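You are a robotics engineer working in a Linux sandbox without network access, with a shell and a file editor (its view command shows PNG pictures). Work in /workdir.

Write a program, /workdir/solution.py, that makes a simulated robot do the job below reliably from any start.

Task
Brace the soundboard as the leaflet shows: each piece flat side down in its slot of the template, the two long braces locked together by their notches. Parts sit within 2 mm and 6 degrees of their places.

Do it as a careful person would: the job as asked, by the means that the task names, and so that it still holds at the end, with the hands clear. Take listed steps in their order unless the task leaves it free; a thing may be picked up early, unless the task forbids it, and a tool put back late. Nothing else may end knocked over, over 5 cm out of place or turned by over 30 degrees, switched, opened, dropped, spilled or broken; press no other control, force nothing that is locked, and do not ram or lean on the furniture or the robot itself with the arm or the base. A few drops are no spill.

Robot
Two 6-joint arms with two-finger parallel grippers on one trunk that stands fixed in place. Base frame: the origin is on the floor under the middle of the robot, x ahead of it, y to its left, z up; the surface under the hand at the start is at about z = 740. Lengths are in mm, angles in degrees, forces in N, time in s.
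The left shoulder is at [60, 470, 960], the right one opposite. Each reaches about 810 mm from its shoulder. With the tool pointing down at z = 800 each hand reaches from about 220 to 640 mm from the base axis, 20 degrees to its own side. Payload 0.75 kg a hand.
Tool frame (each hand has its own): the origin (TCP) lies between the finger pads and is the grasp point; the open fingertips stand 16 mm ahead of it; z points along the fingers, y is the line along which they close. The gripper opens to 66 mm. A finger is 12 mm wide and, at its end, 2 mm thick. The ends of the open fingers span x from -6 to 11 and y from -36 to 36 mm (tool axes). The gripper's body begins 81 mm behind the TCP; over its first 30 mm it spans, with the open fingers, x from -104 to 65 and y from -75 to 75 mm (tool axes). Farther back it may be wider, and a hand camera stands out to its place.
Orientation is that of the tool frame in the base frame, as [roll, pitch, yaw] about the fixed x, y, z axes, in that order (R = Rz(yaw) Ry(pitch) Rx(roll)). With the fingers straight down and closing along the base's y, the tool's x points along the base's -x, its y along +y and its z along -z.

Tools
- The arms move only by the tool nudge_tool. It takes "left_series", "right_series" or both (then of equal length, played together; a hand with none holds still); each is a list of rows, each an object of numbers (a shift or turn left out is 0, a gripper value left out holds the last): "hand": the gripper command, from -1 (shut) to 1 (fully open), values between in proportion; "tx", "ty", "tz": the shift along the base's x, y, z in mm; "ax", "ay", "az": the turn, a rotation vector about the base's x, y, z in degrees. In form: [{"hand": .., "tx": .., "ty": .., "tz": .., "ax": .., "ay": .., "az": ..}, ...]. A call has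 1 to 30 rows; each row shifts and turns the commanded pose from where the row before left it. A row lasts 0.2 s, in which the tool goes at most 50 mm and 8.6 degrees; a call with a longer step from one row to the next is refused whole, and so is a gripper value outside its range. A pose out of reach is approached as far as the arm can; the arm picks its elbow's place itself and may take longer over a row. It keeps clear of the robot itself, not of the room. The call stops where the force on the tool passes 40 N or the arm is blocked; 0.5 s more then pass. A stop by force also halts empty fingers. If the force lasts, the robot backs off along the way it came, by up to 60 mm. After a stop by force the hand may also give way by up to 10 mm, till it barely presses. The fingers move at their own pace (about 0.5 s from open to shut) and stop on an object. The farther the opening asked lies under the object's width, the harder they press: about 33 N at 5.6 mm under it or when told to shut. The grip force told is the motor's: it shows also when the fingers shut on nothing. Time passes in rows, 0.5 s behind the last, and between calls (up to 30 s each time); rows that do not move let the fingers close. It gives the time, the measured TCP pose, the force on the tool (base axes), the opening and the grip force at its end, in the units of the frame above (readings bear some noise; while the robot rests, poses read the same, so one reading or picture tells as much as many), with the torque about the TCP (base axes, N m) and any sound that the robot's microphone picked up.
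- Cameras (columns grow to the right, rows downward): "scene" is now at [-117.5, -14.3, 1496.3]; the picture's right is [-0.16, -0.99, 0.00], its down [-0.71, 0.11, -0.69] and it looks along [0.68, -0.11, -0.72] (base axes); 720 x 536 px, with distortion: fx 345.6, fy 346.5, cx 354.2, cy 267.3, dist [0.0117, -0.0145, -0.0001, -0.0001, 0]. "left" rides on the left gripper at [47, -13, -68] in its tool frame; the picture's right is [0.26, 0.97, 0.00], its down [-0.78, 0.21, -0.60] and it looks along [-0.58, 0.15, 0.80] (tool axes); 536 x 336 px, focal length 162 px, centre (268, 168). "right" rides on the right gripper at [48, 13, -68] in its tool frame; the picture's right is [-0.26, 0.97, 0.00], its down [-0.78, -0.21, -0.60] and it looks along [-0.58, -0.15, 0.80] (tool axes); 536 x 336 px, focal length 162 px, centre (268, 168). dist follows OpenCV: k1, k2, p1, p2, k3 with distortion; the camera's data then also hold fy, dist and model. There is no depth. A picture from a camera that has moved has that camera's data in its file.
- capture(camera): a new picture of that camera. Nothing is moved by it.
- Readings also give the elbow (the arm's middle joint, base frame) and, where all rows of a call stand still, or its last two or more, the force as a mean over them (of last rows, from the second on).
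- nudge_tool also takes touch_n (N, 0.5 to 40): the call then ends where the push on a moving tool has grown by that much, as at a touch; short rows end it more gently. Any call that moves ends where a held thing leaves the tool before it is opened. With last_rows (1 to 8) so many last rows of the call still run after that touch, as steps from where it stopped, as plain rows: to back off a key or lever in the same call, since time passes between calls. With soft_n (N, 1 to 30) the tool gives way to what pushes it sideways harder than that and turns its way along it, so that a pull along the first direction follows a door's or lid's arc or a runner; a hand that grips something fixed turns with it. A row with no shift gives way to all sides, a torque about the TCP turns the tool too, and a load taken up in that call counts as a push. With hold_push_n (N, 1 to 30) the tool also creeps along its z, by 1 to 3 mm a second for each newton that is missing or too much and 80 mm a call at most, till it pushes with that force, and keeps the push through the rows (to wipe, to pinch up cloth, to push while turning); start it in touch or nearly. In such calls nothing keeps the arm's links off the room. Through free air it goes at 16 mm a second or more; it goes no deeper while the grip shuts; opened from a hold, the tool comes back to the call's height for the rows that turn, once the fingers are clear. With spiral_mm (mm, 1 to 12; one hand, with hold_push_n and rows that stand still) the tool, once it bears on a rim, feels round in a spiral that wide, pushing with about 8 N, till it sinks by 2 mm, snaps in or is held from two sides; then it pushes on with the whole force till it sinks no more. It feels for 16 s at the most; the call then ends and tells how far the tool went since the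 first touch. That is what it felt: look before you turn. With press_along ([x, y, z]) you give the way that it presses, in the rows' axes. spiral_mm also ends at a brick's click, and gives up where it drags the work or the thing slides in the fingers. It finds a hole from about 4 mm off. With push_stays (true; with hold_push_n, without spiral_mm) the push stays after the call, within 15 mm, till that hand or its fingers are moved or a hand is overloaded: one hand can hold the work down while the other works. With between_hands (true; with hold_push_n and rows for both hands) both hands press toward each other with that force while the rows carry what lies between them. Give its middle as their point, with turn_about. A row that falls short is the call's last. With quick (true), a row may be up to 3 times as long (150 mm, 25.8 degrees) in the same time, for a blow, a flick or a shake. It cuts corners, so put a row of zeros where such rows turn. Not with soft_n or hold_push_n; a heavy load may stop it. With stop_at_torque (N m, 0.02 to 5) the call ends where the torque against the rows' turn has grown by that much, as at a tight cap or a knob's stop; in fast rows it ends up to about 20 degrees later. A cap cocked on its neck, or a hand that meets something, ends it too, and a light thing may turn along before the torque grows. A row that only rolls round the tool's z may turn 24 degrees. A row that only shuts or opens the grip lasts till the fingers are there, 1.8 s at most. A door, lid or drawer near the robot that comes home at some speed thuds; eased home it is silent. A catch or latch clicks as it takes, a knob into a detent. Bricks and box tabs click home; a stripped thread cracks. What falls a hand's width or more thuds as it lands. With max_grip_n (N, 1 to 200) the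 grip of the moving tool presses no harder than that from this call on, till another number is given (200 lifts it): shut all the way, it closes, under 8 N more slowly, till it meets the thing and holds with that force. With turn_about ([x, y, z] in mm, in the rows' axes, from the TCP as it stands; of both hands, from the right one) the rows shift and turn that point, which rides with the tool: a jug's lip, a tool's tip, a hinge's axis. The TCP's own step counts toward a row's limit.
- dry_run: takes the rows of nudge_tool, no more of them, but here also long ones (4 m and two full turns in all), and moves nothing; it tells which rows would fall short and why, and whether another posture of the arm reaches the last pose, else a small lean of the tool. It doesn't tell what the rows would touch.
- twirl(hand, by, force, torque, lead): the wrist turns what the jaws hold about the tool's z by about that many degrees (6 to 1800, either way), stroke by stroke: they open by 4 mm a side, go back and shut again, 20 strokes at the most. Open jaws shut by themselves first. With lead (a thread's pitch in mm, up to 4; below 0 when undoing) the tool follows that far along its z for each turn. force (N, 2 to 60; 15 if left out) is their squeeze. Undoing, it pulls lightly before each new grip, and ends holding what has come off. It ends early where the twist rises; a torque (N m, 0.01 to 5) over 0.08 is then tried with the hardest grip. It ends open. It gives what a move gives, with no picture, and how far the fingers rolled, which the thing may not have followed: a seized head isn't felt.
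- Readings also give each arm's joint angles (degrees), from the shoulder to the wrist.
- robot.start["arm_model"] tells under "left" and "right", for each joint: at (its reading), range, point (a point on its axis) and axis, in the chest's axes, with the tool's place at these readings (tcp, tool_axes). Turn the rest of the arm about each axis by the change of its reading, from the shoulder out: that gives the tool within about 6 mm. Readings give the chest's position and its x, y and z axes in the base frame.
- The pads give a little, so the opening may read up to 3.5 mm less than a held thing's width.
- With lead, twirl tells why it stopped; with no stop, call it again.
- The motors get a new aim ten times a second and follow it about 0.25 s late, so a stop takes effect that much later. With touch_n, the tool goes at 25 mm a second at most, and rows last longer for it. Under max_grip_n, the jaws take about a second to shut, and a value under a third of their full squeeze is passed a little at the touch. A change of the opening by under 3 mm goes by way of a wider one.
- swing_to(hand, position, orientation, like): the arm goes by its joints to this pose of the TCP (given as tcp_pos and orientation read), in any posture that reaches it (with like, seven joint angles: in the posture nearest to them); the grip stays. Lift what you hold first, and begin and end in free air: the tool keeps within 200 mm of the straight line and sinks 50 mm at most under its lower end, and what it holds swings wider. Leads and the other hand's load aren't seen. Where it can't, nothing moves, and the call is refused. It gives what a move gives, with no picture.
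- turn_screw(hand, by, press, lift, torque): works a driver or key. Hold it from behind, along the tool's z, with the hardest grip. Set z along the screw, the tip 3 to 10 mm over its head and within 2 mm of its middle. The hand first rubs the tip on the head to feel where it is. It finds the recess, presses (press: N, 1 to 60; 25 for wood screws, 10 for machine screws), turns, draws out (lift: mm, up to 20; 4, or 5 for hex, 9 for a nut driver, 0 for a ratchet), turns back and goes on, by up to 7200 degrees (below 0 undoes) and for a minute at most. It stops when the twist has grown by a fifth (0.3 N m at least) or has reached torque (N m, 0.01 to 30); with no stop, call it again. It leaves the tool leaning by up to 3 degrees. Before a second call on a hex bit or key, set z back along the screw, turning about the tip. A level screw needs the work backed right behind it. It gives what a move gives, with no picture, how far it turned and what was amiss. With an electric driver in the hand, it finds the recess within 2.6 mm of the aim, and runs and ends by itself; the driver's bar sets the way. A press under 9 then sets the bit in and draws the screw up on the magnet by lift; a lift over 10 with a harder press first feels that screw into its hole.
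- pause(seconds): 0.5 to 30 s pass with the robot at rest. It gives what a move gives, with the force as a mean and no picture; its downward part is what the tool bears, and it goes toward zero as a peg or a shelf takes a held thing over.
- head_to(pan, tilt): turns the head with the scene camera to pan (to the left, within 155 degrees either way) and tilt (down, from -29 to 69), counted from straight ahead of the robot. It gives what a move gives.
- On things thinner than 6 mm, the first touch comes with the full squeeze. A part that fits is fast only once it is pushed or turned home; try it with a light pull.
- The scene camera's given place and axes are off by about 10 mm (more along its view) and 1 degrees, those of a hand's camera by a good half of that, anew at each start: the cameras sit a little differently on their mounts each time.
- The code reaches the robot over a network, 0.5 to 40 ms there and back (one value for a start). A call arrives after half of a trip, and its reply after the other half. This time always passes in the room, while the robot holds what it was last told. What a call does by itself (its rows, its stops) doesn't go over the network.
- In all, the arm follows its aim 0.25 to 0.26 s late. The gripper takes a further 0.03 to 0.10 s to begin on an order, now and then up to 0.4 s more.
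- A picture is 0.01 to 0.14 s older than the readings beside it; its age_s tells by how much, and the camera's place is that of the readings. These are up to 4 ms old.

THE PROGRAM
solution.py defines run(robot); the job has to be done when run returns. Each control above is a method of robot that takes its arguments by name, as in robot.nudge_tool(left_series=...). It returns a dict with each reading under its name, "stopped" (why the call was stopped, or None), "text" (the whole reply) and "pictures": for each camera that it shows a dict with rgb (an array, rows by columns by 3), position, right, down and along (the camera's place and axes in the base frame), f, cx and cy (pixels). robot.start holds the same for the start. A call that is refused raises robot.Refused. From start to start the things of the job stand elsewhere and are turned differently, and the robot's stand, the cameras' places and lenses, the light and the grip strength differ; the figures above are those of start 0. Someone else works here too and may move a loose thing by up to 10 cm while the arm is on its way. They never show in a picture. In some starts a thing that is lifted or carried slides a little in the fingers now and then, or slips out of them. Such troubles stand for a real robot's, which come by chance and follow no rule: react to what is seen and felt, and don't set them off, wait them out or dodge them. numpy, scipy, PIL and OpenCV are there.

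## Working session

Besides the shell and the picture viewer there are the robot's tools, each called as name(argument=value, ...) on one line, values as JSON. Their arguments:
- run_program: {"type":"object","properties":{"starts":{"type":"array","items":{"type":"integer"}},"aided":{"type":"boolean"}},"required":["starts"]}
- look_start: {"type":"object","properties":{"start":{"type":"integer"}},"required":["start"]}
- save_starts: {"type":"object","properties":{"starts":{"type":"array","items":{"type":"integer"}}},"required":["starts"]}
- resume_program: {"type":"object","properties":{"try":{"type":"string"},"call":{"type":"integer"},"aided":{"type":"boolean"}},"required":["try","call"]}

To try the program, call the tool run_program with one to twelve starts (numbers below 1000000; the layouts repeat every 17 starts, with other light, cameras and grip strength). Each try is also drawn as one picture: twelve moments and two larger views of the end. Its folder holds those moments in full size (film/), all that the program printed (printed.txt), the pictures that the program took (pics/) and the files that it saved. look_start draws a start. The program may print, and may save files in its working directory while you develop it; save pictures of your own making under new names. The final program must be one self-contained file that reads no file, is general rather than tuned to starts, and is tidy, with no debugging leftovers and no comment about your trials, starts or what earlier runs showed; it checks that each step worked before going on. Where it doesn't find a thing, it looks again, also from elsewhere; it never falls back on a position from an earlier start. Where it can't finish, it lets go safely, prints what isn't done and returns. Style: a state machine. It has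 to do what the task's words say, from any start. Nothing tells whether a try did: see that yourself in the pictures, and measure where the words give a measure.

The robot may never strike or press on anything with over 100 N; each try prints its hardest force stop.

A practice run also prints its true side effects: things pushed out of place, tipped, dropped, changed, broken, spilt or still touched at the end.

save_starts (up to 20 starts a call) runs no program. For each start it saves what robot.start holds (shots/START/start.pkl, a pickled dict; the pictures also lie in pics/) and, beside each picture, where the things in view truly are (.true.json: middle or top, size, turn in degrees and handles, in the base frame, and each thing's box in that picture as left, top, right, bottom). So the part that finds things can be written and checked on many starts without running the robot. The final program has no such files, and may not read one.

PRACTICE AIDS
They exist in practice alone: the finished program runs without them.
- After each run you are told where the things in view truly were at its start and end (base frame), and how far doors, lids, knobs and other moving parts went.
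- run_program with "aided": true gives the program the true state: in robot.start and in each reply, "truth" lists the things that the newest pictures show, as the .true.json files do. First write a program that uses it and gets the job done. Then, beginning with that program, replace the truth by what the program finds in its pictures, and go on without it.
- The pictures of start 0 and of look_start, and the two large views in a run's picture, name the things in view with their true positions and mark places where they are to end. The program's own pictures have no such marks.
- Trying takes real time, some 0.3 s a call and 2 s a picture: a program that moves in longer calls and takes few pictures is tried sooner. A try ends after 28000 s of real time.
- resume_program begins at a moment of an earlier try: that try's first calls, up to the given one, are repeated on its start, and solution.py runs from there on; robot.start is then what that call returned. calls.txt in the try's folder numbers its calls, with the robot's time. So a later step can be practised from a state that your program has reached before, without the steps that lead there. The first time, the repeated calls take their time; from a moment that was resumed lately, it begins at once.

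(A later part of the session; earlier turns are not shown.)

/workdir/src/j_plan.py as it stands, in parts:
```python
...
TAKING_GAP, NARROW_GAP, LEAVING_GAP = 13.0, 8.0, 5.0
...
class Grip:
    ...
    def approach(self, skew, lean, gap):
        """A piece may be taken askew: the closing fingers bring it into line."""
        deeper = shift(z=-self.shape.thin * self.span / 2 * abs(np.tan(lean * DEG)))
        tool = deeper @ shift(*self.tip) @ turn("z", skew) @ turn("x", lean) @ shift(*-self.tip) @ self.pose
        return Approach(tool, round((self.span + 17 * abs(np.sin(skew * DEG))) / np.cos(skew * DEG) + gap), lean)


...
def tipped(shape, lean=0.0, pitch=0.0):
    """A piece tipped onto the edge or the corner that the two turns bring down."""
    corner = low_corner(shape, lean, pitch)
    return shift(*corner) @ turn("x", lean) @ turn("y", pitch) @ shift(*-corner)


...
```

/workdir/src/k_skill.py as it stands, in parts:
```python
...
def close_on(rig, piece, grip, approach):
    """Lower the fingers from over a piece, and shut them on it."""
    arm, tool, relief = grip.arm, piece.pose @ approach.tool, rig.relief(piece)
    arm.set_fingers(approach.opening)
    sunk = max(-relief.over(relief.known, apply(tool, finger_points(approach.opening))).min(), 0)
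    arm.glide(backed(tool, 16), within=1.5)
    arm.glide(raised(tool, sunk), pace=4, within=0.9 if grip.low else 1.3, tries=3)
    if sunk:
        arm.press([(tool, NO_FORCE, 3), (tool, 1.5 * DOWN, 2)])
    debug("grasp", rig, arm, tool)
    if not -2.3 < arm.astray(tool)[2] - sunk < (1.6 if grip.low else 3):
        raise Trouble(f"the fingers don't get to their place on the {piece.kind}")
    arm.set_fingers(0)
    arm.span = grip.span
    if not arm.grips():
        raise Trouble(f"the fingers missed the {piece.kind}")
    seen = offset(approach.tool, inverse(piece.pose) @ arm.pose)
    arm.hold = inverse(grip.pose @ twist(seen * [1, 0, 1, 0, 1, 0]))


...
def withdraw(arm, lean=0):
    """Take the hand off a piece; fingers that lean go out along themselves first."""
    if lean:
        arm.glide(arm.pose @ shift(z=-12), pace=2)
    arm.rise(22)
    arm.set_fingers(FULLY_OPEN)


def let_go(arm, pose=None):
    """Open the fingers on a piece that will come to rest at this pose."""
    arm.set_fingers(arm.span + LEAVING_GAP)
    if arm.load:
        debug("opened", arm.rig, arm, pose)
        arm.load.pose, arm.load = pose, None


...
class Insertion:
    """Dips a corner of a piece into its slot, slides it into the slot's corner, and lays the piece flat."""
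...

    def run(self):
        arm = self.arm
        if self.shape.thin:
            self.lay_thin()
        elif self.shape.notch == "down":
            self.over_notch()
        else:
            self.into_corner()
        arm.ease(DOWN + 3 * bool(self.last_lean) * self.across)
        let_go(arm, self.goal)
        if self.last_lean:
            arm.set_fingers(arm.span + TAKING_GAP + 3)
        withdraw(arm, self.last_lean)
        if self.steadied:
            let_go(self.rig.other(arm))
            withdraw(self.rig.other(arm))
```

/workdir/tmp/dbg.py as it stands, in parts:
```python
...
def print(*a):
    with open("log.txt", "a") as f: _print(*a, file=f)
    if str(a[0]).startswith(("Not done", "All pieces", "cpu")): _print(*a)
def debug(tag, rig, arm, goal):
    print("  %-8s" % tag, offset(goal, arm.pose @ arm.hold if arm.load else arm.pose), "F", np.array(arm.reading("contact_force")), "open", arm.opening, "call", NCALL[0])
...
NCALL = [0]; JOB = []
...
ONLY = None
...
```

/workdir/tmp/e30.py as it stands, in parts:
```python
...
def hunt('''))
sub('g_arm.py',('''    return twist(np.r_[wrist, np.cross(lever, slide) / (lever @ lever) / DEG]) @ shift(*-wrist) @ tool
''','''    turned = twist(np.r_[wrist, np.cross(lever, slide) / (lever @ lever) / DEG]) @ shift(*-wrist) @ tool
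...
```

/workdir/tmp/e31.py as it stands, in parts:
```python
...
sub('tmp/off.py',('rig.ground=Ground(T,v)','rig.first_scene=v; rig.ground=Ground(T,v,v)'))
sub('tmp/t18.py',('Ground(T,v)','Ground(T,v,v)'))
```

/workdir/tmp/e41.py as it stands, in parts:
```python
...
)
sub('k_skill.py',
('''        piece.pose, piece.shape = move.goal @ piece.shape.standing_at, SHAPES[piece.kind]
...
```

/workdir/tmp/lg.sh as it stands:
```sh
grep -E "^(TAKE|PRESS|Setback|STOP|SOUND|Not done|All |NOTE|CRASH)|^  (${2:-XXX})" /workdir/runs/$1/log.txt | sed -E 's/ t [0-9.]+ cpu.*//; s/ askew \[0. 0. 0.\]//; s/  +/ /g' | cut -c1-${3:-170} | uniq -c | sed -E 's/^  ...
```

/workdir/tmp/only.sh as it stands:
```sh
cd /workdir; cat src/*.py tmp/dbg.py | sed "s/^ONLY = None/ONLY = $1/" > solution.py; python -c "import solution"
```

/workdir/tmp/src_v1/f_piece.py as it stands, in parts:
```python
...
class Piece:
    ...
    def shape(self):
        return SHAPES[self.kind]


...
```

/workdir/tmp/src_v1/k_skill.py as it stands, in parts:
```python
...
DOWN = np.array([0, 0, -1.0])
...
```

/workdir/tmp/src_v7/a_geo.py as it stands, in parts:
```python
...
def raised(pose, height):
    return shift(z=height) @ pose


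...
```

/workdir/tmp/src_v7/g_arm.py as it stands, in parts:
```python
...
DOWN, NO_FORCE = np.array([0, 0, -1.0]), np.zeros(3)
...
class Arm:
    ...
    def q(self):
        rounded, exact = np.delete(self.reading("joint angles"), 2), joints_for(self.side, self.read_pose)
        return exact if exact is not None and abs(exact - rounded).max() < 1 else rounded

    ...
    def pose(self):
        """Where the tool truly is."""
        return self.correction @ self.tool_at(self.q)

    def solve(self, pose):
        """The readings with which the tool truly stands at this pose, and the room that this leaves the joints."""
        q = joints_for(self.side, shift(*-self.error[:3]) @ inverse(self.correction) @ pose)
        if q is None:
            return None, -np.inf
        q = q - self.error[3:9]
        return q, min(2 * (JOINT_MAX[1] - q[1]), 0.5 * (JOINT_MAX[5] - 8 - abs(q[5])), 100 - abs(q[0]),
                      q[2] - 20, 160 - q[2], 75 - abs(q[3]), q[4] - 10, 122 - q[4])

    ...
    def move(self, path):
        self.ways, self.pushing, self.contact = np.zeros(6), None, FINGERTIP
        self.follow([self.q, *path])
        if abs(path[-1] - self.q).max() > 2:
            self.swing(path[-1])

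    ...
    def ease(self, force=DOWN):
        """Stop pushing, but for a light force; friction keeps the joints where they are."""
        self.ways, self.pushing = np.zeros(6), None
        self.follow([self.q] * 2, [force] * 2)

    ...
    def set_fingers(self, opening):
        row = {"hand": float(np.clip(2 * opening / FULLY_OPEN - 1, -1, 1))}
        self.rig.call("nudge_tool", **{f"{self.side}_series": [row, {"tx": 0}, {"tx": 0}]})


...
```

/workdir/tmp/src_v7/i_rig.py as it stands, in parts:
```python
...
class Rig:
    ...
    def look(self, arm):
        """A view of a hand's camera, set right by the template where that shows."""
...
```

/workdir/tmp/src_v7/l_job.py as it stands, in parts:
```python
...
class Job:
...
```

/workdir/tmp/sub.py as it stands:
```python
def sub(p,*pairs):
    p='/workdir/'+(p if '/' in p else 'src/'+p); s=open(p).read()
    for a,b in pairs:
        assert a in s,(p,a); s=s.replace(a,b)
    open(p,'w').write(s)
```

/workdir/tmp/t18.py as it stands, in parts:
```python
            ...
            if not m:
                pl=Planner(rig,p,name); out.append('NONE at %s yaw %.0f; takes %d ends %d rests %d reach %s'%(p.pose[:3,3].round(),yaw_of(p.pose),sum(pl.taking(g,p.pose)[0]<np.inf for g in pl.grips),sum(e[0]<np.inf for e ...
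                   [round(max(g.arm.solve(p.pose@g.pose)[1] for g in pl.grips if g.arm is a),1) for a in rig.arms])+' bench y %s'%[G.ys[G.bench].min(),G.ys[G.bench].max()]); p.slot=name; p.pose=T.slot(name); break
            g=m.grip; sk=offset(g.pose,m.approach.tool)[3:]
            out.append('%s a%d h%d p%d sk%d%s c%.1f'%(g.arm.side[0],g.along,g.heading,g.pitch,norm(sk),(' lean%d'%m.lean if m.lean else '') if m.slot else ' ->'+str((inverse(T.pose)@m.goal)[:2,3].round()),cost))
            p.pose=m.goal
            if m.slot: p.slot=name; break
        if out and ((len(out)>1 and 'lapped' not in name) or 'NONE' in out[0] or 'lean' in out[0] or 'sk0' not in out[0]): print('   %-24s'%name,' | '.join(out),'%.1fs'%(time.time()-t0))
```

```bash
cd /workdir/tmp; sed -i 's/if m.slot else/if m.end is End.SLOT else/; s/if m.slot: p.slot/if m.end is End.SLOT: p.slot/; s/pl.resting_places()/pl.resting_places/' t18.py
python - <<'E'
from sub import sub
sub('tmp/t18.py',("            p.pose=m.goal\n","""            qs=[g.arm.solve(t)[0] for t in (p.pose@m.approach.tool,m.goal@tipped(p.shape,m.lean)@g.pose,raised(m.goal@tipped(p.shape,m.lean)@g.pose,12))]; q3=min(q[2] if q is not None else 0 for q in qs)
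            if q3<36: out[-1]+=' lean-Q3 %s'%[None if q is None else round(q[2]) for q in qs]
            p.pose=m.goal\n"""))
sub('k_skill.py',
("""        arm.ease(DOWN + 3 * bool(self.last_lean) * self.across)
        let_go(arm, self.goal)
        if self.last_lean:
            arm.set_fingers(arm.span + TAKING_GAP + 3)
        withdraw(arm, self.last_lean)
""","""        self.release()
        withdraw(arm, self.last_lean)
"""),
("""    def run(self):
        arm = self.arm
        if self.shape.thin:""","""    def release(self):
        self.arm.ease()
        let_go(self.arm, self.goal)

    def run(self):
        arm = self.arm
        if self.shape.thin:"""),
("""def let_go(arm, pose=None):""","""def let_go(arm, pose=None, gap=LEAVING_GAP):"""),
("""    arm.set_fingers(arm.span + LEAVING_GAP)
    if arm.load:""","""    arm.set_fingers(arm.span + gap)
    if arm.load:"""),
("""    arm.span = grip.span
""","""    arm.span = grip.span
    debug("shut", rig, arm, tool)
"""))
E
cat > exp9.py <<'E'

TRIAL = [0]; WAY = [0]
def release(self):
    arm = self.arm; way = "ABCD"[WAY[0] % 4]; WAY[0] += 1
    print("NOTE push", way, "lean", self.lean)
    arm.ease({"A": DOWN + 3 * self.across, "B": DOWN, "C": NO_FORCE - 1.5 * self.across, "D": DOWN}[way])
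    debug("eased", self.rig, arm, self.goal)
    let_go(arm, self.goal, 5 if way == "D" else 16)
    if way == "D": arm.set_fingers(arm.span + 16)
Insertion.release = release
_check = Job.check
def check(self):
    nxt = _check(self)
    if self.piece and self.piece.slot:
        TRIAL[0] += 1
        print("NOTE trial done", TRIAL[0])
        self.piece.slot = None; self.presses = 9; self.piece.views = [self.rig.look(self.move.grip.arm)]
        nxt = self.plan
    return self.finish if NCALL[0] > 430 else nxt
Job.check = check
_run = run
def run(robot):
    WAY[0] = int(robot.start["pictures"]["scene"]["rgb"].sum()) % 4
    _run(robot)
_prep = Job.prepare
def prepare(self):
    nxt = _prep(self)
    x, y = self.rig.template.pose[:2, 3]
    ONLY[:] = ["far upper finger brace" if x > 525 else "far lower finger brace"]
    return nxt
Job.prepare = prepare
Job.choose = _choose
Job.review = Job.survey
E
time python t18.py 2>&1 | grep -E "start|Q3|NONE"
```

```text
start 0 [ 505. -125.] front -212
   long tone bar            l a-12 h0 p10 sk0 c1.3 lean-Q3 [105, 35, 35] 0.2s
start 1 [ 450. -166.] front -206
start 2 [ 485. -112.] front -208
start 3 [ 503. -101.] front -208
   bridge plate             r a-20 h180 p20 sk0 c9.2 lean-Q3 [96, 36, 36] 0.2s
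start 4 [ 502. -137.] front -208
start 5 [ 511. -131.] front -208
   bridge plate             r a-10 h180 p0 sk0 c1.3 lean-Q3 [119, None, None] 0.2s
start 6 [554. -21.] front -210
   bridge plate             r a-10 h0 p28 sk0 ->[-80. -90.] c7.8 | l a-10 h180 p10 sk0 c1.3 lean-Q3 [57, None, None] 1.0s
start 7 [ 456. -124.] front -210
start 8 [537. -23.] front -206
   bridge plate             r a20 h180 p20 sk0 ->[-80. -90.] c13.2 | l a10 h0 p10 sk0 c1.2 lean-Q3 [62, None, None] 1.1s
start 9 [503. -72.] front -206
   bridge plate             r a0 h180 p10 sk0 c2.2 lean-Q3 [115, None, None] 0.2s
   far lower finger brace   r a0 h180 p10 sk0 lean-13 c3.2 lean-Q3 [56, 34, 34] 0.5s
start 10 [ 501. -119.] front -214
start 11 [ 533. -120.] front -214
   bridge plate             r a10 h0 p10 sk0 c5.6 lean-Q3 [83, None, None] 0.2s
   notched long brace       l a-40 h0 p28 sk0 c2.8 lean-Q3 [100, 36, 36] 0.1s
start 12 [556.  -2.] front -208
   flat neck brace          r a10 h0 p0 sk0 c0.9 lean-Q3 [94, 31, 31] 0.2s
start 13 [ 507. -122.] front -208
start 14 [563. -72.] front -208
   bridge plate             r a10 h180 p20 sk0 c4.0 lean-Q3 [84, None, None] 0.2s
   far lower finger brace   r a0 h0 p20 sk15 lean26 c15.0 lean-Q3 [38, 34, 34] 0.8s
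start 15 [548. -63.] front -212
start 16 [ 498. -132.] front -210
real	1m21.571s
user	1m21.141s
sys	0m0.379s
```

```bash
cd /workdir/tmp; python - <<'E'
from sub import sub
sub('g_arm.py',("q[2] - 20, 160","0.5 * (q[2] - 26), 160"))
E
cd ..; awk '/call 49 /,/TAKE notched/' runs/024_start179/log.txt | sed -E 's/  +/ /g' | cut -c1-200 | head -14; bash tmp/only.sh '["x"]'; cat tmp/exp9.py >> solution.py; python -c "import solution"
```

```text
TAKE bridge plate [ 458. -374.3 751.5] yaw 52 tilt 14 right along 10 heading 0 pitch 10 h 2.1 open 45 askew [0. 0. 0.] -> bridge plate lean 0 call 49 t 147.8 cpu 15 wall 114
 fit005 bridge plate [ 0.04 0.24 -0.03 -0.05 0.11 0.06] sd [0.44 0.39 0.41 0.35 0.15 0.12] hits [98, 86, 98, 99] [104, 98, 104, 104] share 0.93 strain 2 [0, 1, 0, 1]
 grasp [ 0.34 -0.1 0.53 -0.1 0. 0.02] F [ 5.6 0.9 -3.5] open 44.9 call 57
 fit006 bridge plate [-0.48 0.06 -0.96 0.19 -2.74 -0.12] sd [0.11 0.07 0.3 0.6 0.21 0.09] hits [76] [86] share 0.88 strain 1 [1]
 fit007 bridge plate [-0.35 0.05 -1.35 -0.02 -2.94 -0.07] sd [0.06 0.07 0.13 0.41 0.13 0.09] hits [76, 79] [86, 84] share 0.91 strain 6 [1, 1]
 hover [ 2.82 1.15 16.45 3.98 -13.5 -0.7 ] F [11.3 13.4 -2.4] open 30.9 call 66
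 landed [ 3.53 4.01 9.08 4.28 -13.79 -0.41] F [5.7 5.6 1.1] open 30.9 call 67
 slid 1.5 [ 1.32 -1.45 2.35 3.21 -13.04 -0.13] F [ 8.6 13.1 0.7] open 30.9 call 68
Setback: the right arm can't reach there
 fit008 bridge plate [-1.69 0.82 2.02 0.07 7.98 -0.23] sd [0.16 0.07 0.27 0.46 0.13 0.1 ] hits [66] [84] share 0.79 strain 14 [1]
 fit009 bridge plate [-0.29 0.65 0.2 -0.7 8.49 -0.26] sd [0.1 0.07 0.15 0.46 0.13 0.09] hits [77, 37] [85, 83] share 0.68 strain 27 [1, 1]
 hover [ 2.81 1.24 16.45 3.77 -13.51 -0.51] F [ -7.4 -10.3 2. ] open 30.9 call 79
 landed [ 2.92 0.14 8.99 3.48 -13.52 -0.72] F [-7.3 -7.9 2.9] open 30.9 call 80
 slid 2.5 [ 2.46 -0.83 6.17 3.39 -13.17 -0.1 ] F [ 6.2 12. 1.3] open 30.9 call 82
```

run_program(starts=[185,182,151,176,184,173,119,145,140,150])

```text
start 185: the program ran to its end; ended at 827 s after 439 calls; force stops 0; side effects: none; picture: runs/025_start185/film.png
truly, at the start (base frame, mm): notched long brace middle [603.0, 242.0, 748.0], turned -2.0 degrees; lapped long brace middle [506.0, 292.0, 748.0], turned 1.0 degrees; thick cross bar middle [465.0, -311.0, 748.0], turned 0.0 degrees; long tone bar middle [597.0, 320.0, 746.0], turned -2.0 degrees; short tone bar middle [545.0, 468.0, 746.0], turned 165.0 degrees; finger brace middle [685.0, -379.0, 745.0], turned -107.0 degrees; finger brace middle [679.0, -331.0, 745.0], turned -2.0 degrees; finger brace middle [622.0, -425.0, 745.0], turned -73.0 degrees; finger brace middle [607.0, -502.0, 745.0], turned 13.0 degrees; bridge plate middle [563.0, -363.0, 742.0], turned 104.0 degrees; flat neck brace middle [482.0, -427.0, 757.0], turned 8.0 degrees; ribbed rest middle [478.0, -397.0, 747.0], turned -82.0 degrees
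truly, at the end (base frame, mm): notched long brace middle [603.0, 242.0, 748.0], turned -2.0 degrees; lapped long brace middle [506.0, 292.0, 748.0], turned 1.0 degrees; thick cross bar middle [465.0, -311.0, 748.0], turned 0.0 degrees; long tone bar middle [597.0, 320.0, 746.0], turned -2.0 degrees; short tone bar middle [545.0, 468.0, 746.0], turned 165.0 degrees; finger brace middle [685.0, -379.0, 745.0], turned -107.0 degrees; finger brace middle [603.0, -157.0, 760.0], turned -90.0 degrees; finger brace middle [622.0, -425.0, 745.0], turned -73.0 degrees; finger brace middle [607.0, -502.0, 745.0], turned 13.0 degrees; bridge plate middle [563.0, -363.0, 742.0], turned 104.0 degrees; flat neck brace middle [482.0, -427.0, 757.0], turned 8.0 degrees; ribbed rest middle [478.0, -397.0, 747.0], turned -82.0 degrees
Not done: far upper finger brace
cpu 44 wall 581

start 182: the program ran to its end; ended at 762 s after 454 calls; force stops 0; side effects: none; picture: runs/025_start182/film.png
truly, at the start (base frame, mm): notched long brace middle [504.0, 269.0, 748.0], turned -1.0 degrees; lapped long brace middle [507.0, 320.0, 748.0], turned -3.0 degrees; thick cross bar middle [380.0, -392.0, 748.0], turned -90.0 degrees; long tone bar middle [650.0, 541.0, 746.0], turned 8.0 degrees; short tone bar middle [533.0, 444.0, 746.0], turned 53.0 degrees; finger brace middle [722.0, -285.0, 745.0], turned 121.0 degrees; finger brace middle [664.0, -326.0, 745.0], turned 78.0 degrees; finger brace middle [742.0, -443.0, 745.0], turned -156.0 degrees; finger brace middle [541.0, -459.0, 745.0], turned 30.0 degrees; bridge plate middle [543.0, -315.0, 752.0], turned 41.0 degrees; flat neck brace middle [494.0, -378.0, 757.0], turned 2.0 degrees; ribbed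 rest middle [493.0, -347.0, 747.0], turned -88.0 degrees
truly, at the end (base frame, mm): notched long brace middle [504.0, 269.0, 748.0], turned -1.0 degrees; lapped long brace middle [507.0, 320.0, 748.0], turned -3.0 degrees; thick cross bar middle [380.0, -392.0, 748.0], turned -90.0 degrees; long tone bar middle [650.0, 541.0, 746.0], turned 8.0 degrees; short tone bar middle [533.0, 444.0, 746.0], turned 53.0 degrees; finger brace middle [722.0, -285.0, 745.0], turned 121.0 degrees; finger brace middle [664.0, -326.0, 745.0], turned 78.0 degrees; finger brace middle [742.0, -443.0, 745.0], turned -156.0 degrees; finger brace middle [603.0, -107.0, 760.0], turned 90.0 degrees; bridge plate middle [543.0, -315.0, 752.0], turned 41.0 degrees; flat neck brace middle [494.0, -378.0, 757.0], turned 2.0 degrees; ribbed rest middle [493.0, -347.0, 747.0], turned -88.0 degrees
Not done: far upper finger brace
cpu 30 wall 579

start 151: the program ran to its end; ended at 2004 s after 680 calls; force stops 1, the hardest at 40 N; side effects: none; picture: runs/025_start151/film.png
truly, at the start (base frame, mm): notched long brace middle [603.0, 242.0, 748.0], turned -2.0 degrees; lapped long brace middle [506.0, 292.0, 748.0], turned 1.0 degrees; thick cross bar middle [465.0, -311.0, 748.0], turned 0.0 degrees; long tone bar middle [597.0, 320.0, 746.0], turned -2.0 degrees; short tone bar middle [544.0, 468.0, 746.0], turned 165.0 degrees; finger brace middle [685.0, -379.0, 745.0], turned -107.0 degrees; finger brace middle [679.0, -331.0, 745.0], turned -2.0 degrees; finger brace middle [622.0, -425.0, 745.0], turned -73.0 degrees; finger brace middle [607.0, -502.0, 745.0], turned 13.0 degrees; bridge plate middle [563.0, -363.0, 742.0], turned 104.0 degrees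; flat neck brace middle [483.0, -427.0, 757.0], turned 8.0 degrees; ribbed rest middle [478.0, -396.0, 747.0], turned -82.0 degrees
truly, at the end (base frame, mm): notched long brace middle [603.0, 242.0, 748.0], turned -2.0 degrees; lapped long brace middle [506.0, 292.0, 748.0], turned 1.0 degrees; thick cross bar middle [465.0, -311.0, 748.0], turned 0.0 degrees; long tone bar middle [597.0, 320.0, 746.0], turned -2.0 degrees; short tone bar middle [544.0, 468.0, 746.0], turned 165.0 degrees; finger brace middle [685.0, -379.0, 745.0], turned -107.0 degrees; finger brace middle [695.0, -135.0, 755.0], turned -127.0 degrees; finger brace middle [622.0, -425.0, 745.0], turned -73.0 degrees; finger brace middle [607.0, -502.0, 745.0], turned 13.0 degrees; bridge plate middle [563.0, -363.0, 742.0], turned 104.0 degrees; flat neck brace middle [483.0, -427.0, 757.0], turned 8.0 degrees; ribbed rest middle [478.0, -396.0, 747.0], turned -82.0 degrees
Not done: far upper finger brace
cpu 243 wall 1305

start 176: the program ran to its end; ended at 758 s after 443 calls; force stops 0; side effects: none; picture: runs/025_start176/film.png
truly, at the start (base frame, mm): notched long brace middle [523.0, 285.0, 748.0], turned 1.0 degrees; lapped long brace middle [524.0, 330.0, 748.0], turned 0.0 degrees; thick cross bar middle [382.0, -467.0, 748.0], turned 87.0 degrees; long tone bar middle [520.0, 372.0, 746.0], turned 1.0 degrees; short tone bar middle [542.0, 450.0, 746.0], turned -51.0 degrees; finger brace middle [689.0, -294.0, 745.0], turned 125.0 degrees; finger brace middle [569.0, -278.0, 745.0], turned -14.0 degrees; finger brace middle [624.0, -366.0, 745.0], turned 164.0 degrees; finger brace middle [628.0, -489.0, 745.0], turned 74.0 degrees; bridge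 plate middle [537.0, -356.0, 752.0], turned 36.0 degrees; flat neck brace middle [492.0, -434.0, 757.0], turned 9.0 degrees; ribbed rest middle [487.0, -404.0, 747.0], turned -81.0 degrees
truly, at the end (base frame, mm): notched long brace middle [523.0, 285.0, 748.0], turned 1.0 degrees; lapped long brace middle [524.0, 330.0, 748.0], turned 0.0 degrees; thick cross bar middle [382.0, -467.0, 748.0], turned 87.0 degrees; long tone bar middle [520.0, 372.0, 746.0], turned 1.0 degrees; short tone bar middle [542.0, 450.0, 746.0], turned -51.0 degrees; finger brace middle [689.0, -294.0, 745.0], turned 125.0 degrees; finger brace middle [603.0, -108.0, 760.0], turned 90.0 degrees; finger brace middle [624.0, -366.0, 745.0], turned 164.0 degrees; finger brace middle [628.0, -489.0, 745.0], turned 74.0 degrees; bridge plate middle [537.0, -356.0, 752.0], turned 36.0 degrees; flat neck brace middle [492.0, -434.0, 757.0], turned 9.0 degrees; ribbed rest middle [487.0, -404.0, 747.0], turned -81.0 degrees
Not done: far upper finger brace
cpu 30 wall 549

start 184: the program ran to its end; ended at 945 s after 516 calls; force stops 0; side effects: none; picture: runs/025_start184/film.png
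truly, at the start (base frame, mm): notched long brace middle [549.0, 242.0, 748.0], turned 4.0 degrees; lapped long brace middle [549.0, 280.0, 748.0], turned -1.0 degrees; thick cross bar middle [469.0, -321.0, 748.0], turned 1.0 degrees; long tone bar middle [538.0, 335.0, 746.0], turned 2.0 degrees; short tone bar middle [548.0, 454.0, 746.0], turned 38.0 degrees; finger brace middle [699.0, -312.0, 745.0], turned 45.0 degrees; finger brace middle [617.0, -340.0, 745.0], turned -8.0 degrees; finger brace middle [677.0, -377.0, 745.0], turned -163.0 degrees; finger brace middle [584.0, -381.0, 745.0], turned 31.0 degrees; bridge plate middle [518.0, -369.0, 753.0], turned 93.0 degrees; flat neck brace middle [471.0, -438.0, 757.0], turned 1.0 degrees; ribbed rest middle [471.0, -407.0, 747.0], turned -89.0 degrees
truly, at the end (base frame, mm): notched long brace middle [549.0, 242.0, 748.0], turned 4.0 degrees; lapped long brace middle [549.0, 280.0, 748.0], turned -1.0 degrees; thick cross bar middle [469.0, -321.0, 748.0], turned 1.0 degrees; long tone bar middle [538.0, 335.0, 746.0], turned 2.0 degrees; short tone bar middle [548.0, 454.0, 746.0], turned 38.0 degrees; finger brace middle [699.0, -312.0, 745.0], turned 45.0 degrees; finger brace middle [603.0, -158.0, 760.0], turned 89.0 degrees; finger brace middle [677.0, -377.0, 745.0], turned -163.0 degrees; finger brace middle [584.0, -381.0, 745.0], turned 31.0 degrees; bridge plate middle [518.0, -369.0, 753.0], turned 93.0 degrees; flat neck brace middle [471.0, -438.0, 757.0], turned 1.0 degrees; ribbed rest middle [471.0, -407.0, 747.0], turned -89.0 degrees
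Not done: far upper finger brace
cpu 45 wall 665

start 173: the program ran to its end; ended at 786 s after 440 calls; force stops 0; side effects: none; picture: runs/025_start173/film.png
truly, at the start (base frame, mm): notched long brace middle [508.0, 189.0, 748.0], turned 4.0 degrees; lapped long brace middle [499.0, 228.0, 748.0], turned 178.0 degrees; thick cross bar middle [467.0, -369.0, 748.0], turned 9.0 degrees; long tone bar middle [536.0, 292.0, 746.0], turned 2.0 degrees; short tone bar middle [392.0, 405.0, 746.0], turned 147.0 degrees; finger brace middle [709.0, -324.0, 745.0], turned 76.0 degrees; finger brace middle [651.0, -389.0, 745.0], turned 147.0 degrees; finger brace middle [653.0, -480.0, 745.0], turned -135.0 degrees; finger brace middle [604.0, -556.0, 745.0], turned 166.0 degrees; bridge plate middle [560.0, -474.0, 742.0], turned 179.0 degrees; flat neck brace middle [396.0, -493.0, 757.0], turned 11.0 degrees; silver pickup middle [378.0, 718.0, 751.0], turned -90.0 degrees; wide pickup ring middle [490.0, 718.0, 743.0], turned -90.0 degrees; slim white pickup middle [378.0, 790.0, 751.0], turned -90.0 degrees; slim pickup ring middle [490.0, 790.0, 743.0], turned -90.0 degrees; black pickup middle [378.0, 862.0, 751.0], turned -90.0 degrees
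truly, at the end (base frame, mm): notched long brace middle [508.0, 189.0, 748.0], turned 4.0 degrees; lapped long brace middle [499.0, 228.0, 748.0], turned 178.0 degrees; thick cross bar middle [467.0, -369.0, 748.0], turned 9.0 degrees; long tone bar middle [536.0, 292.0, 746.0], turned 2.0 degrees; short tone bar middle [392.0, 405.0, 746.0], turned 147.0 degrees; finger brace middle [709.0, -324.0, 745.0], turned 76.0 degrees; finger brace middle [560.0, -104.0, 760.0], turned 135.0 degrees; finger brace middle [653.0, -480.0, 745.0], turned -135.0 degrees; finger brace middle [604.0, -556.0, 745.0], turned 166.0 degrees; bridge plate middle [560.0, -474.0, 742.0], turned 179.0 degrees; flat neck brace middle [396.0, -493.0, 757.0], turned 11.0 degrees; ribbed rest middle [391.0, -463.0, 747.0], turned -79.0 degrees; silver pickup middle [378.0, 718.0, 751.0], turned -90.0 degrees; wide pickup ring middle [490.0, 718.0, 743.0], turned -90.0 degrees
Not done: far lower finger brace
cpu 31 wall 602

start 119: the program ran to its end; ended at 848 s after 434 calls; force stops 1, the hardest at 40 N; side effects: none; picture: runs/025_start119/film.png
truly, at the start (base frame, mm): notched long brace middle [539.0, 185.0, 748.0], turned -7.0 degrees; lapped long brace middle [576.0, 250.0, 748.0], turned 177.0 degrees; thick cross bar middle [444.0, -362.0, 748.0], turned -4.0 degrees; long tone bar middle [509.0, 359.0, 746.0], turned -13.0 degrees; short tone bar middle [390.0, 303.0, 746.0], turned 2.0 degrees; finger brace middle [667.0, -399.0, 745.0], turned 130.0 degrees; finger brace middle [588.0, -372.0, 745.0], turned -75.0 degrees; finger brace middle [525.0, -488.0, 745.0], turned -170.0 degrees; finger brace middle [630.0, -508.0, 745.0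], turned 44.0 degrees; bridge plate middle [452.0, -444.0, 748.0], turned -99.0 degrees; flat neck brace middle [381.0, -496.0, 757.0], turned -16.0 degrees; ribbed rest middle [390.0, -466.0, 747.0], turned -106.0 degrees
truly, at the end (base frame, mm): notched long brace middle [539.0, 185.0, 748.0], turned -7.0 degrees; lapped long brace middle [576.0, 250.0, 748.0], turned 177.0 degrees; thick cross bar middle [444.0, -362.0, 748.0], turned -4.0 degrees; long tone bar middle [509.0, 359.0, 746.0], turned -13.0 degrees; short tone bar middle [390.0, 303.0, 746.0], turned 2.0 degrees; finger brace middle [559.0, -105.0, 760.0], turned 135.0 degrees; finger brace middle [588.0, -372.0, 745.0], turned -75.0 degrees; finger brace middle [525.0, -488.0, 745.0], turned -170.0 degrees; finger brace middle [630.0, -508.0, 745.0], turned 44.0 degrees; bridge plate middle [452.0, -444.0, 748.0], turned -99.0 degrees; flat neck brace middle [381.0, -496.0, 757.0], turned -16.0 degrees; ribbed rest middle [390.0, -466.0, 747.0], turned -106.0 degrees; silver pickup middle [378.0, 718.0, 751.0], turned -90.0 degrees
Not done: far lower finger brace
cpu 48 wall 601

start 145: the program ran to its end; ended at 822 s after 451 calls; force stops 0; side effects: none; picture: runs/025_start145/film.png
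truly, at the start (base frame, mm): notched long brace middle [493.0, 232.0, 748.0], turned -3.0 degrees; lapped long brace middle [486.0, 271.0, 748.0], turned 0.0 degrees; thick cross bar middle [399.0, -320.0, 748.0], turned -9.0 degrees; long tone bar middle [420.0, 318.0, 746.0], turned 167.0 degrees; short tone bar middle [625.0, 397.0, 746.0], turned 39.0 degrees; finger brace middle [629.0, -320.0, 745.0], turned -132.0 degrees; finger brace middle [576.0, -366.0, 745.0], turned 41.0 degrees; finger brace middle [515.0, -444.0, 745.0], turned -11.0 degrees; finger brace middle [653.0, -403.0, 745.0], turned -37.0 degrees; bridge plate middle [449.0, -366.0, 754.0], turned -128.0 degrees; flat neck brace middle [381.0, -436.0, 757.0], turned -9.0 degrees; ribbed rest middle [386.0, -405.0, 747.0], turned -99.0 degrees
truly, at the end (base frame, mm): notched long brace middle [493.0, 232.0, 748.0], turned -3.0 degrees; lapped long brace middle [486.0, 271.0, 748.0], turned 0.0 degrees; thick cross bar middle [399.0, -320.0, 748.0], turned -9.0 degrees; long tone bar middle [420.0, 318.0, 746.0], turned 167.0 degrees; short tone bar middle [625.0, 397.0, 746.0], turned 39.0 degrees; finger brace middle [629.0, -320.0, 745.0], turned -132.0 degrees; finger brace middle [576.0, -366.0, 745.0], turned 41.0 degrees; finger brace middle [515.0, -444.0, 745.0], turned -11.0 degrees; finger brace middle [560.0, -54.0, 760.0], turned 135.0 degrees; bridge plate middle [449.0, -366.0, 754.0], turned -128.0 degrees; flat neck brace middle [381.0, -436.0, 757.0], turned -9.0 degrees; ribbed rest middle [386.0, -405.0, 747.0], turned -99.0 degrees; silver pickup middle [378.0, 768.0, 751.0], turned -90.0 degrees
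Not done: far lower finger brace
cpu 34 wall 626

start 140: the program ran to its end; ended at 747 s after 448 calls; force stops 1, the hardest at 40 N; side effects: none; picture: runs/025_start140/film.png
truly, at the start (base frame, mm): notched long brace middle [504.0, 181.0, 748.0], turned -5.0 degrees; lapped long brace middle [514.0, 234.0, 748.0], turned 1.0 degrees; thick cross bar middle [449.0, -372.0, 748.0], turned 6.0 degrees; long tone bar middle [628.0, 369.0, 746.0], turned 136.0 degrees; short tone bar middle [391.0, 385.0, 746.0], turned -146.0 degrees; finger brace middle [692.0, -364.0, 745.0], turned -109.0 degrees; finger brace middle [610.0, -357.0, 745.0], turned 12.0 degrees; finger brace middle [575.0, -411.0, 745.0], turned 140.0 degrees; finger brace middle [657.0, -503.0, 745.0], turned 92.0 degrees; bridge plate middle [568.0, -465.0, 742.0], turned -23.0 degrees; flat neck brace middle [388.0, -491.0, 757.0], turned -7.0 degrees; ribbed rest middle [391.0, -460.0, 747.0], turned -97.0 degrees
truly, at the end (base frame, mm): notched long brace middle [504.0, 181.0, 748.0], turned -5.0 degrees; lapped long brace middle [514.0, 234.0, 748.0], turned 1.0 degrees; thick cross bar middle [449.0, -372.0, 748.0], turned 6.0 degrees; long tone bar middle [628.0, 369.0, 746.0], turned 136.0 degrees; short tone bar middle [391.0, 385.0, 746.0], turned -146.0 degrees; finger brace middle [692.0, -364.0, 745.0], turned -109.0 degrees; finger brace middle [610.0, -357.0, 745.0], turned 12.0 degrees; finger brace middle [560.0, -104.0, 760.0], turned 135.0 degrees; finger brace middle [657.0, -503.0, 745.0], turned 92.0 degrees; bridge plate middle [568.0, -465.0, 742.0], turned -23.0 degrees; flat neck brace middle [388.0, -491.0, 757.0],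 turned -7.0 degrees; ribbed rest middle [391.0, -460.0, 747.0], turned -97.0 degrees; silver pickup middle [378.0, 718.0, 751.0], turned -90.0 degrees
Not done: far lower finger brace
cpu 29 wall 576

start 150: the program ran to its end; ended at 802 s after 453 calls; force stops 0; side effects: none; picture: runs/025_start150/film.png
truly, at the start (base frame, mm): notched long brace middle [549.0, 243.0, 748.0], turned 4.0 degrees; lapped long brace middle [549.0, 280.0, 748.0], turned -1.0 degrees; thick cross bar middle [469.0, -321.0, 748.0], turned 1.0 degrees; long tone bar middle [538.0, 336.0, 746.0], turned 2.0 degrees; short tone bar middle [548.0, 454.0, 746.0], turned 38.0 degrees; finger brace middle [699.0, -312.0, 745.0], turned 45.0 degrees; finger brace middle [617.0, -340.0, 745.0], turned -8.0 degrees; finger brace middle [677.0, -377.0, 745.0], turned -163.0 degrees; finger brace middle [584.0, -380.0, 745.0], turned 31.0 degrees; bridge plate middle [518.0, -369.0, 753.0], turned 93.0 degrees; flat neck brace middle [471.0, -438.0, 757.0], turned 1.0 degrees; ribbed rest middle [471.0, -407.0, 747.0], turned -89.0 degrees
truly, at the end (base frame, mm): notched long brace middle [549.0, 243.0, 748.0], turned 4.0 degrees; lapped long brace middle [549.0, 280.0, 748.0], turned -1.0 degrees; thick cross bar middle [469.0, -321.0, 748.0], turned 1.0 degrees; long tone bar middle [538.0, 336.0, 746.0], turned 2.0 degrees; short tone bar middle [548.0, 454.0, 746.0], turned 38.0 degrees; finger brace middle [699.0, -312.0, 745.0], turned 45.0 degrees; finger brace middle [603.0, -157.0, 760.0], turned 90.0 degrees; finger brace middle [677.0, -377.0, 745.0], turned -163.0 degrees; finger brace middle [584.0, -380.0, 745.0], turned 31.0 degrees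; bridge plate middle [518.0, -369.0, 753.0], turned 93.0 degrees; flat neck brace middle [471.0, -438.0, 757.0], turned 1.0 degrees; ribbed rest middle [471.0, -407.0, 747.0], turned -89.0 degrees
Not done: far upper finger brace
cpu 37 wall 568
```

```bash
cd /workdir/tmp; python lean2.py 025 | sed -E 's/( s[0-9.]+)+//g; s/ fl\([^)]*\)//g; s/ ea\([^)]*\)//g; s/ -13.5//; s/ (upp|low)//' > a.txt; for w in A B C D; do echo "== $w: $(grep -c push$w a.txt) trials, $(grep push$w a.txt | grep -c 'C(.*X') bad"; grep push$w a.txt | grep 'C(.*X' | cut -c1-130; done; echo; grep -v push a.txt | cut -c1-120; python - <<'E'
import re,numpy as np
for w in 'ABCD':
    d=[]
    for l in open('a.txt'):
        if 'push'+w in l and ' 13.5' not in l:
            se=[float(x) for x in re.findall(r'se\(([^ ]*)',l)[-1].split(',')]; op=[float(x) for x in re.findall(r'op\(([^)]*)',l)[-1].split(',')]; d.append(op[1]-se[1])
    print(w,np.sort(d).round(1))
E
```

```text
== A: 18 trials, 0 bad
== B: 19 trials, 0 bad
== C: 20 trials, 0 bad
== D: 18 trials, 1 bad
119 p10 h180 g-1.2 se(-0.8,-0.3,-0.8 r-13) pushD op(-0.4,1.7,-4.1) C(-0.1,-0.2,2.4 r-1) X

119 p10 h180 g-2.1 X X X X op(3.5,-1.2,-6.7) X X
151  13.5 p20 h180 g0.3 X X X X op(1.3,-2.5,-4.8) X
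173 p10 h180 g-0.7 X X X X op(-0.5,1.9,0.2)
184  13.5 p20 h180 g0.3 X
185 p20 h0 g-1.9 X
185  13.5 p20 h180 g-0.5 X
A [-2.7 -2.7 -2.5 -1.7 -1.7 -1.4 -1.3 -1.1 -0.6 -0.3 -0.3]
B [-3.9 -3.8 -2.9 -2.4 -2.  -1.5 -1.4 -1.4 -1.2 -1.2  0.6]
C [-5.1 -5.1 -3.3 -1.9 -1.8 -1.3 -1.3 -1.  -0.4]
D [-2.5 -1.3 -0.8  0.3  0.4  0.5  1.   2. ]
```

```bash
cd /workdir; bash tmp/lg.sh 025_start151 "grasp|shut|hover|landed|slid|flat|seen|opened|down" 150 | head -60; 
```

```text
TAKE finger brace [ 682. -327.7 740.1] yaw 179 tilt 0 right along 0 heading 180 pitch 20 h 7.2 open 20 -> far upper finger brace lean 13.5 call 42
 grasp [ 0.28 0.12 0.74 -0.19 0.05 0.35] F [-10. -2.4 1.8] open 19.6 call 49
 shut [-1.27 0.85 -0.14 -0.28 -0.25 0.35] F [-5.9 -1.8 2.2] open 5.9 call 50
 hover [ 4.19 0.73 6.21 13.56 -4.15 -0.56] F [ 7.6 4.4 -1.1] open 5.9 call 60
 landed [ 2.28 2.09 2.42 13.68 -3.82 -0.13] F [-0.6 0.4 3.9] open 5.9 call 61
 slid 3.5 [ 2.59 -0.19 0.35 12.99 -4.15 -0.38] F [ 6.8 -0.4 3.9] open 5.9 call 64
 slid 11.0 [ 1.6 0.81 -0.56 13.24 -3.79 -1.01] F [ -2. -14.3 6.1] open 5.9 call 72
 flat [ 0.44 0.54 -1.72 13.85 0.24 0.26] F [8.1 4. 7.6] open 5.9 call 73
 seen [-1.76 1.21 -0.44 13.53 0.16 0.19] F [8.1 4. 7.6] open 5.9 call 75
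NOTE push C lean 13.535856369134246
 opened [-1.92 3.62 0.85 13.8 0.44 -0.05] F [ 0.7 -0.1 0.2] open 22.8 call 77
NOTE trial done 1
TAKE finger brace [ 602.9 -155.7 755. ] yaw -89 tilt 0 right along 0 heading 180 pitch 20 h 7.2 open 20 askew [ 9. -0. -3.] -> far upper finger brace 
 grasp [ 0.13 0.18 0.59 -0.03 -0. -0.02] F [-9.9 -4.8 1.6] open 19.7 call 95
 shut [-0.29 0.26 0.62 -0.02 -0.07 -0.58] F [-5.1 -2. 1.5] open 6.0 call 96
 hover [ 2.29 1.57 7.86 13.26 -3.75 -0.51] F [-8.6 -5.4 2.5] open 5.9 call 100
 landed [ 2.55 0.49 0.97 13.48 -4.02 -0.14] F [-3.6 -2.9 5.9] open 5.9 call 101
 slid 4.5 [ 3.19 0.07 0.61 13.16 -4.06 -0.65] F [13.6 3.7 7.3] open 5.9 call 105
 slid 11.0 [ 1.57 0.81 -0.47 13.52 -3.68 -1. ] F [ 1.4 -12.2 6.6] open 5.9 call 113
 flat [ 0.41 0.89 -1. 13.57 0.24 0.27] F [0.7 0.5 7.5] open 5.9 call 114
 seen [-1.63 0.65 -0.51 13.43 -0.45 0.26] F [0.7 0.5 7.5] open 5.9 call 116
NOTE push D lean 13.535856369134246
 opened [-1.56 2.19 -0.21 13.8 -0.25 0.2 ] F [ 2.1 1.8 -1.1] open 11.6 call 118
NOTE trial done 2
TAKE finger brace [ 602.9 -155.7 755. ] yaw -89 tilt 0 right along 0 heading 180 pitch 20 h 7.2 open 20 askew [ 9. -0. -3.] -> far upper finger brace 
 grasp [ 0.38 0.09 0.31 0.15 -0.04 -0.53] F [-10.9 -4.7 2.7] open 20.2 call 135
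STOP 136 nudge_tool stopped in row 1 (right hand): the force on the tool passed its limit at 40 N (the reading [([24.9, 59.6, 0.0, 48.9, 17.0, 58.4, -
 shut [ 0.13 -0.83 -1.7 0.13 0.28 -0.3 ] F [-4.9 -2.5 0. ] open 7.3 call 136
      4 Setback: the finger brace isn't where it should be
 down [ 0.97 -2.34 -3.71 -0.09 -0.07 0.25] F [0.9 0.1 2.1] open 7.3 call 168
 opened [ 1.28 -2.49 -4.8 0.01 -0.08 0.22] F [-0.3 0.9 1.7] open 12.1 call 170
Setback: the finger brace isn't where it should be
TAKE finger brace top side [ 606.1 -155.6 757.5] yaw 91 tilt 56 right along 0 heading 90 pitch 28 h 3.5 open 57 -> STOP [ 359. -107. 740.] lean 0 call
 grasp [ 1.65 -1.03 -2.07 0.1 0.47 0.11] F [-3.8 -2. 8.3] open 57.7 call 204
 shut [ 0.12 -3.8 -2.88 0.42 0.28 0.3 ] F [-3.9 -1.8 8.8] open 0.0 call 205
Setback: the fingers missed the finger brace
      2 Setback: the finger brace isn't where it should be
      2 Setback: no hand can bring the finger brace to its slot
Setback: the finger brace isn't where it should be
Setback: no hand can bring the finger brace to its slot
Setback: the finger brace isn't where it should be
Setback: no hand can bring the finger brace to its slot
Setback: the finger brace isn't where it should be
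      2 Setback: no hand can bring the finger brace to its slot
Not done: far upper finger brace
```

```bash
cd /workdir; for s in 119 173 184 185 140; do echo == $s; bash tmp/lg.sh 025_start$s "grasp|shut|seen|down" 130 | grep -v NOTE | grep -B4 -E "Setback|STOP" | cut -c1-130 | head -34; done
```

```text
== 119
TAKE finger brace [ 550.4 -101. 755. ] yaw 135 tilt 0 right along 0 heading 180 pitch 10 h 6.4 open 20 askew [-10. 0. 2.] -> far l
 grasp [ 0.18 0.2 -1.17 -0.01 0.12 -0.13] F [11.3 9.6 -4. ] open 20.4 call 92
 shut [ 0.49 -0.38 -2.87 0.23 0.1 0.05] F [ 1.2 -0.3 0. ] open 5.8 call 93
 seen [ -0.81 -0.3 -0.75 -13.43 -1.98 -0.01] F [3.2 2.1 8. ] open 5.8 call 109
Setback: the finger brace isn't seated
TAKE finger brace [ 552.2 -100.4 756.5] yaw 135 tilt 39 right along 0 heading 180 pitch 10 h 6.4 open 20 askew [18. -0. -3.] -> fa
 grasp [-0.44 0.88 -0.98 -0.14 0.03 -0.12] F [-5.4 -5.1 4.7] open 20.4 call 130
 shut [-0.63 2.98 -1.75 -0.33 0.18 0.03] F [-5.7 -3.8 6. ] open 5.7 call 131
 seen [ -0.75 -0.8 2.32 -15.07 2.52 0.49] F [9.6 7.1 9.5] open 6.0 call 158
Setback: the finger brace didn't go in
--
 shut [-0.74 1.22 -1.86 -0.07 0.04 -0.06] F [-4.2 -4.5 0. ] open 5.8 call 198
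 seen [ -0.91 -0.31 0.49 -13.86 0.38 0.17] F [8.8 6.5 8.9] open 5.9 call 222
TAKE finger brace [ 550.4 -101. 755. ] yaw 135 tilt 0 right along 0 heading 180 pitch 10 h 6.4 open 20 askew [-10. 0. 2.] -> far l
 grasp [-1.11 2.24 -2.11 -0.33 -0.15 0.24] F [-4.4 -3.8 2.6] open 20.2 call 239
STOP 240 nudge_tool stopped in row 1 (right hand): the force on the tool passed its limit at 40 N (the reading [([40.2, 60.3, 0.0,
 shut [ 0.81 3.97 -2.45 -0.67 -0.03 0.06] F [ 3.5 2.4 -0.5] open 8.0 call 240
      4 Setback: the finger brace isn't where it should be
 down [ 2.55 -1.54 -4.26 -0.39 -0.69 0.03] F [-1.9 -2.7 1.9] open 8.0 call 273
      2 Setback: the finger brace isn't where it should be
TAKE finger brace FALLEN [578.4 -42.5 757.8] yaw 108 tilt 1 right along 0 heading 270 pitch 41 h 4.5 open 57 -> STOP [432. 17. 758
== 173
 seen [ -0.77 -0.36 -0.26 -13.89 -0.56 0.15] F [3. 1.5 5.3] open 5.8 call 197
TAKE finger brace [ 558.7 -109.8 755. ] yaw 135 tilt 0 right along 0 heading 180 pitch 10 h 6.4 open 20 askew [-10. 0. 2.] -> far 
 grasp [-0.01 0.33 -0.66 -0.26 0.12 -0.16] F [-5.7 -6.8 2.3] open 19.6 call 212
 shut [-0.1 -0.71 -0.24 0.36 0.1 -0.04] F [-9.5 -7.1 2.5] open 5.9 call 213
      4 Setback: the finger brace isn't where it should be
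== 184
 seen [-1.12 0.56 0.2 13.26 -0.29 0. ] F [5.6 2.8 8.3] open 5.9 call 407
TAKE finger brace [ 604.5 -161.6 755. ] yaw -90 tilt 0 right along 0 heading 180 pitch 20 h 7.2 open 20 askew [ 9. -0. -3.] -> far
 grasp [ 0. -0.08 0.32 -0.04 0.1 -0.17] F [-10. -4.5 1.9] open 20.1 call 424
 shut [-1.13 -5.57 -4.81 1. -0.37 -0.01] F [-4.7 -2.6 3.6] open 0.2 call 425
Setback: the fingers missed the finger brace
TAKE finger brace FALLEN [ 607.7 -161.8 757. ] yaw -90 tilt 29 right along 4 heading 180 pitch 10 h 2.1 open 24 askew [-14. 0. 2.]
 grasp [-0.88 -2.25 -2.81 0.06 -0.16 0.01] F [-8.5 -4.1 7.8] open 23.3 call 447
 shut [-1.99 1.56 -1.53 -0.48 0.08 -0.24] F [-4. 0.1 10.7] open 6.0 call 448
Setback: the fingers missed the finger brace
== 185
 seen [ 1.69 -0.55 -0.3 -13.82 -0.05 -0.15] F [4.5 2.9 7.3] open 6.3 call 181
TAKE finger brace [ 605.5 -167. 755. ] yaw 89 tilt 0 right along 0 heading 0 pitch 20 h 7.2 open 20 askew [ 9. -0. -3.] -> far upp
 grasp [-1.46 -1.19 -1.95 0.5 -0.23 -0.35] F [ 9.4 4.4 -3. ] open 20.1 call 202
 shut [-2.77 -3.31 -6.55 0.83 -0.41 -0.22] F [ 6.6 2.2 -0.9] open 0.0 call 203
Setback: the fingers missed the finger brace
--
 seen [-1.6 0.67 -0.61 13.78 -1.07 -0.24] F [8.6 3.7 6.9] open 6.3 call 288
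TAKE finger brace [ 605.5 -167. 755. ] yaw -91 tilt 0 right along 0 heading 180 pitch 20 h 7.2 open 20 askew [ 9. -0. -3.] -> far 
 grasp [ 0.35 -0.92 -0.48 0.11 -0.13 0.1 ] F [11.5 5.7 -3.8] open 19.5 call 308
 shut [-1.65 -3.53 -6.63 0.72 -0.35 -0.15] F [ 8.8 3.4 -0.8] open 0.0 call 309
Setback: the fingers missed the finger brace
== 140
 shut [ 0.76 0.33 -0.16 0.23 0.29 -0.13] F [-10.5 -8. 2.2] open 5.6 call 216
 seen [ -0.85 -0.43 0.95 -14.23 1.12 0.24] F [7.3 5.6 9.1] open 6.0 call 236
TAKE finger brace [ 563.1 -107.2 755. ] yaw 134 tilt 0 right along 0 heading 180 pitch 10 h 6.4 open 20 askew [-10. 0. 2.] -> far 
 grasp [ 0.43 -0.81 0.59 0.28 0.19 0.09] F [-6. -4.8 2. ] open 19.6 call 251
STOP 252 nudge_tool stopped in row 1 (right hand): the force on the tool passed its limit at 40 N (the reading [([38.8, 60.2, 0.0,
```

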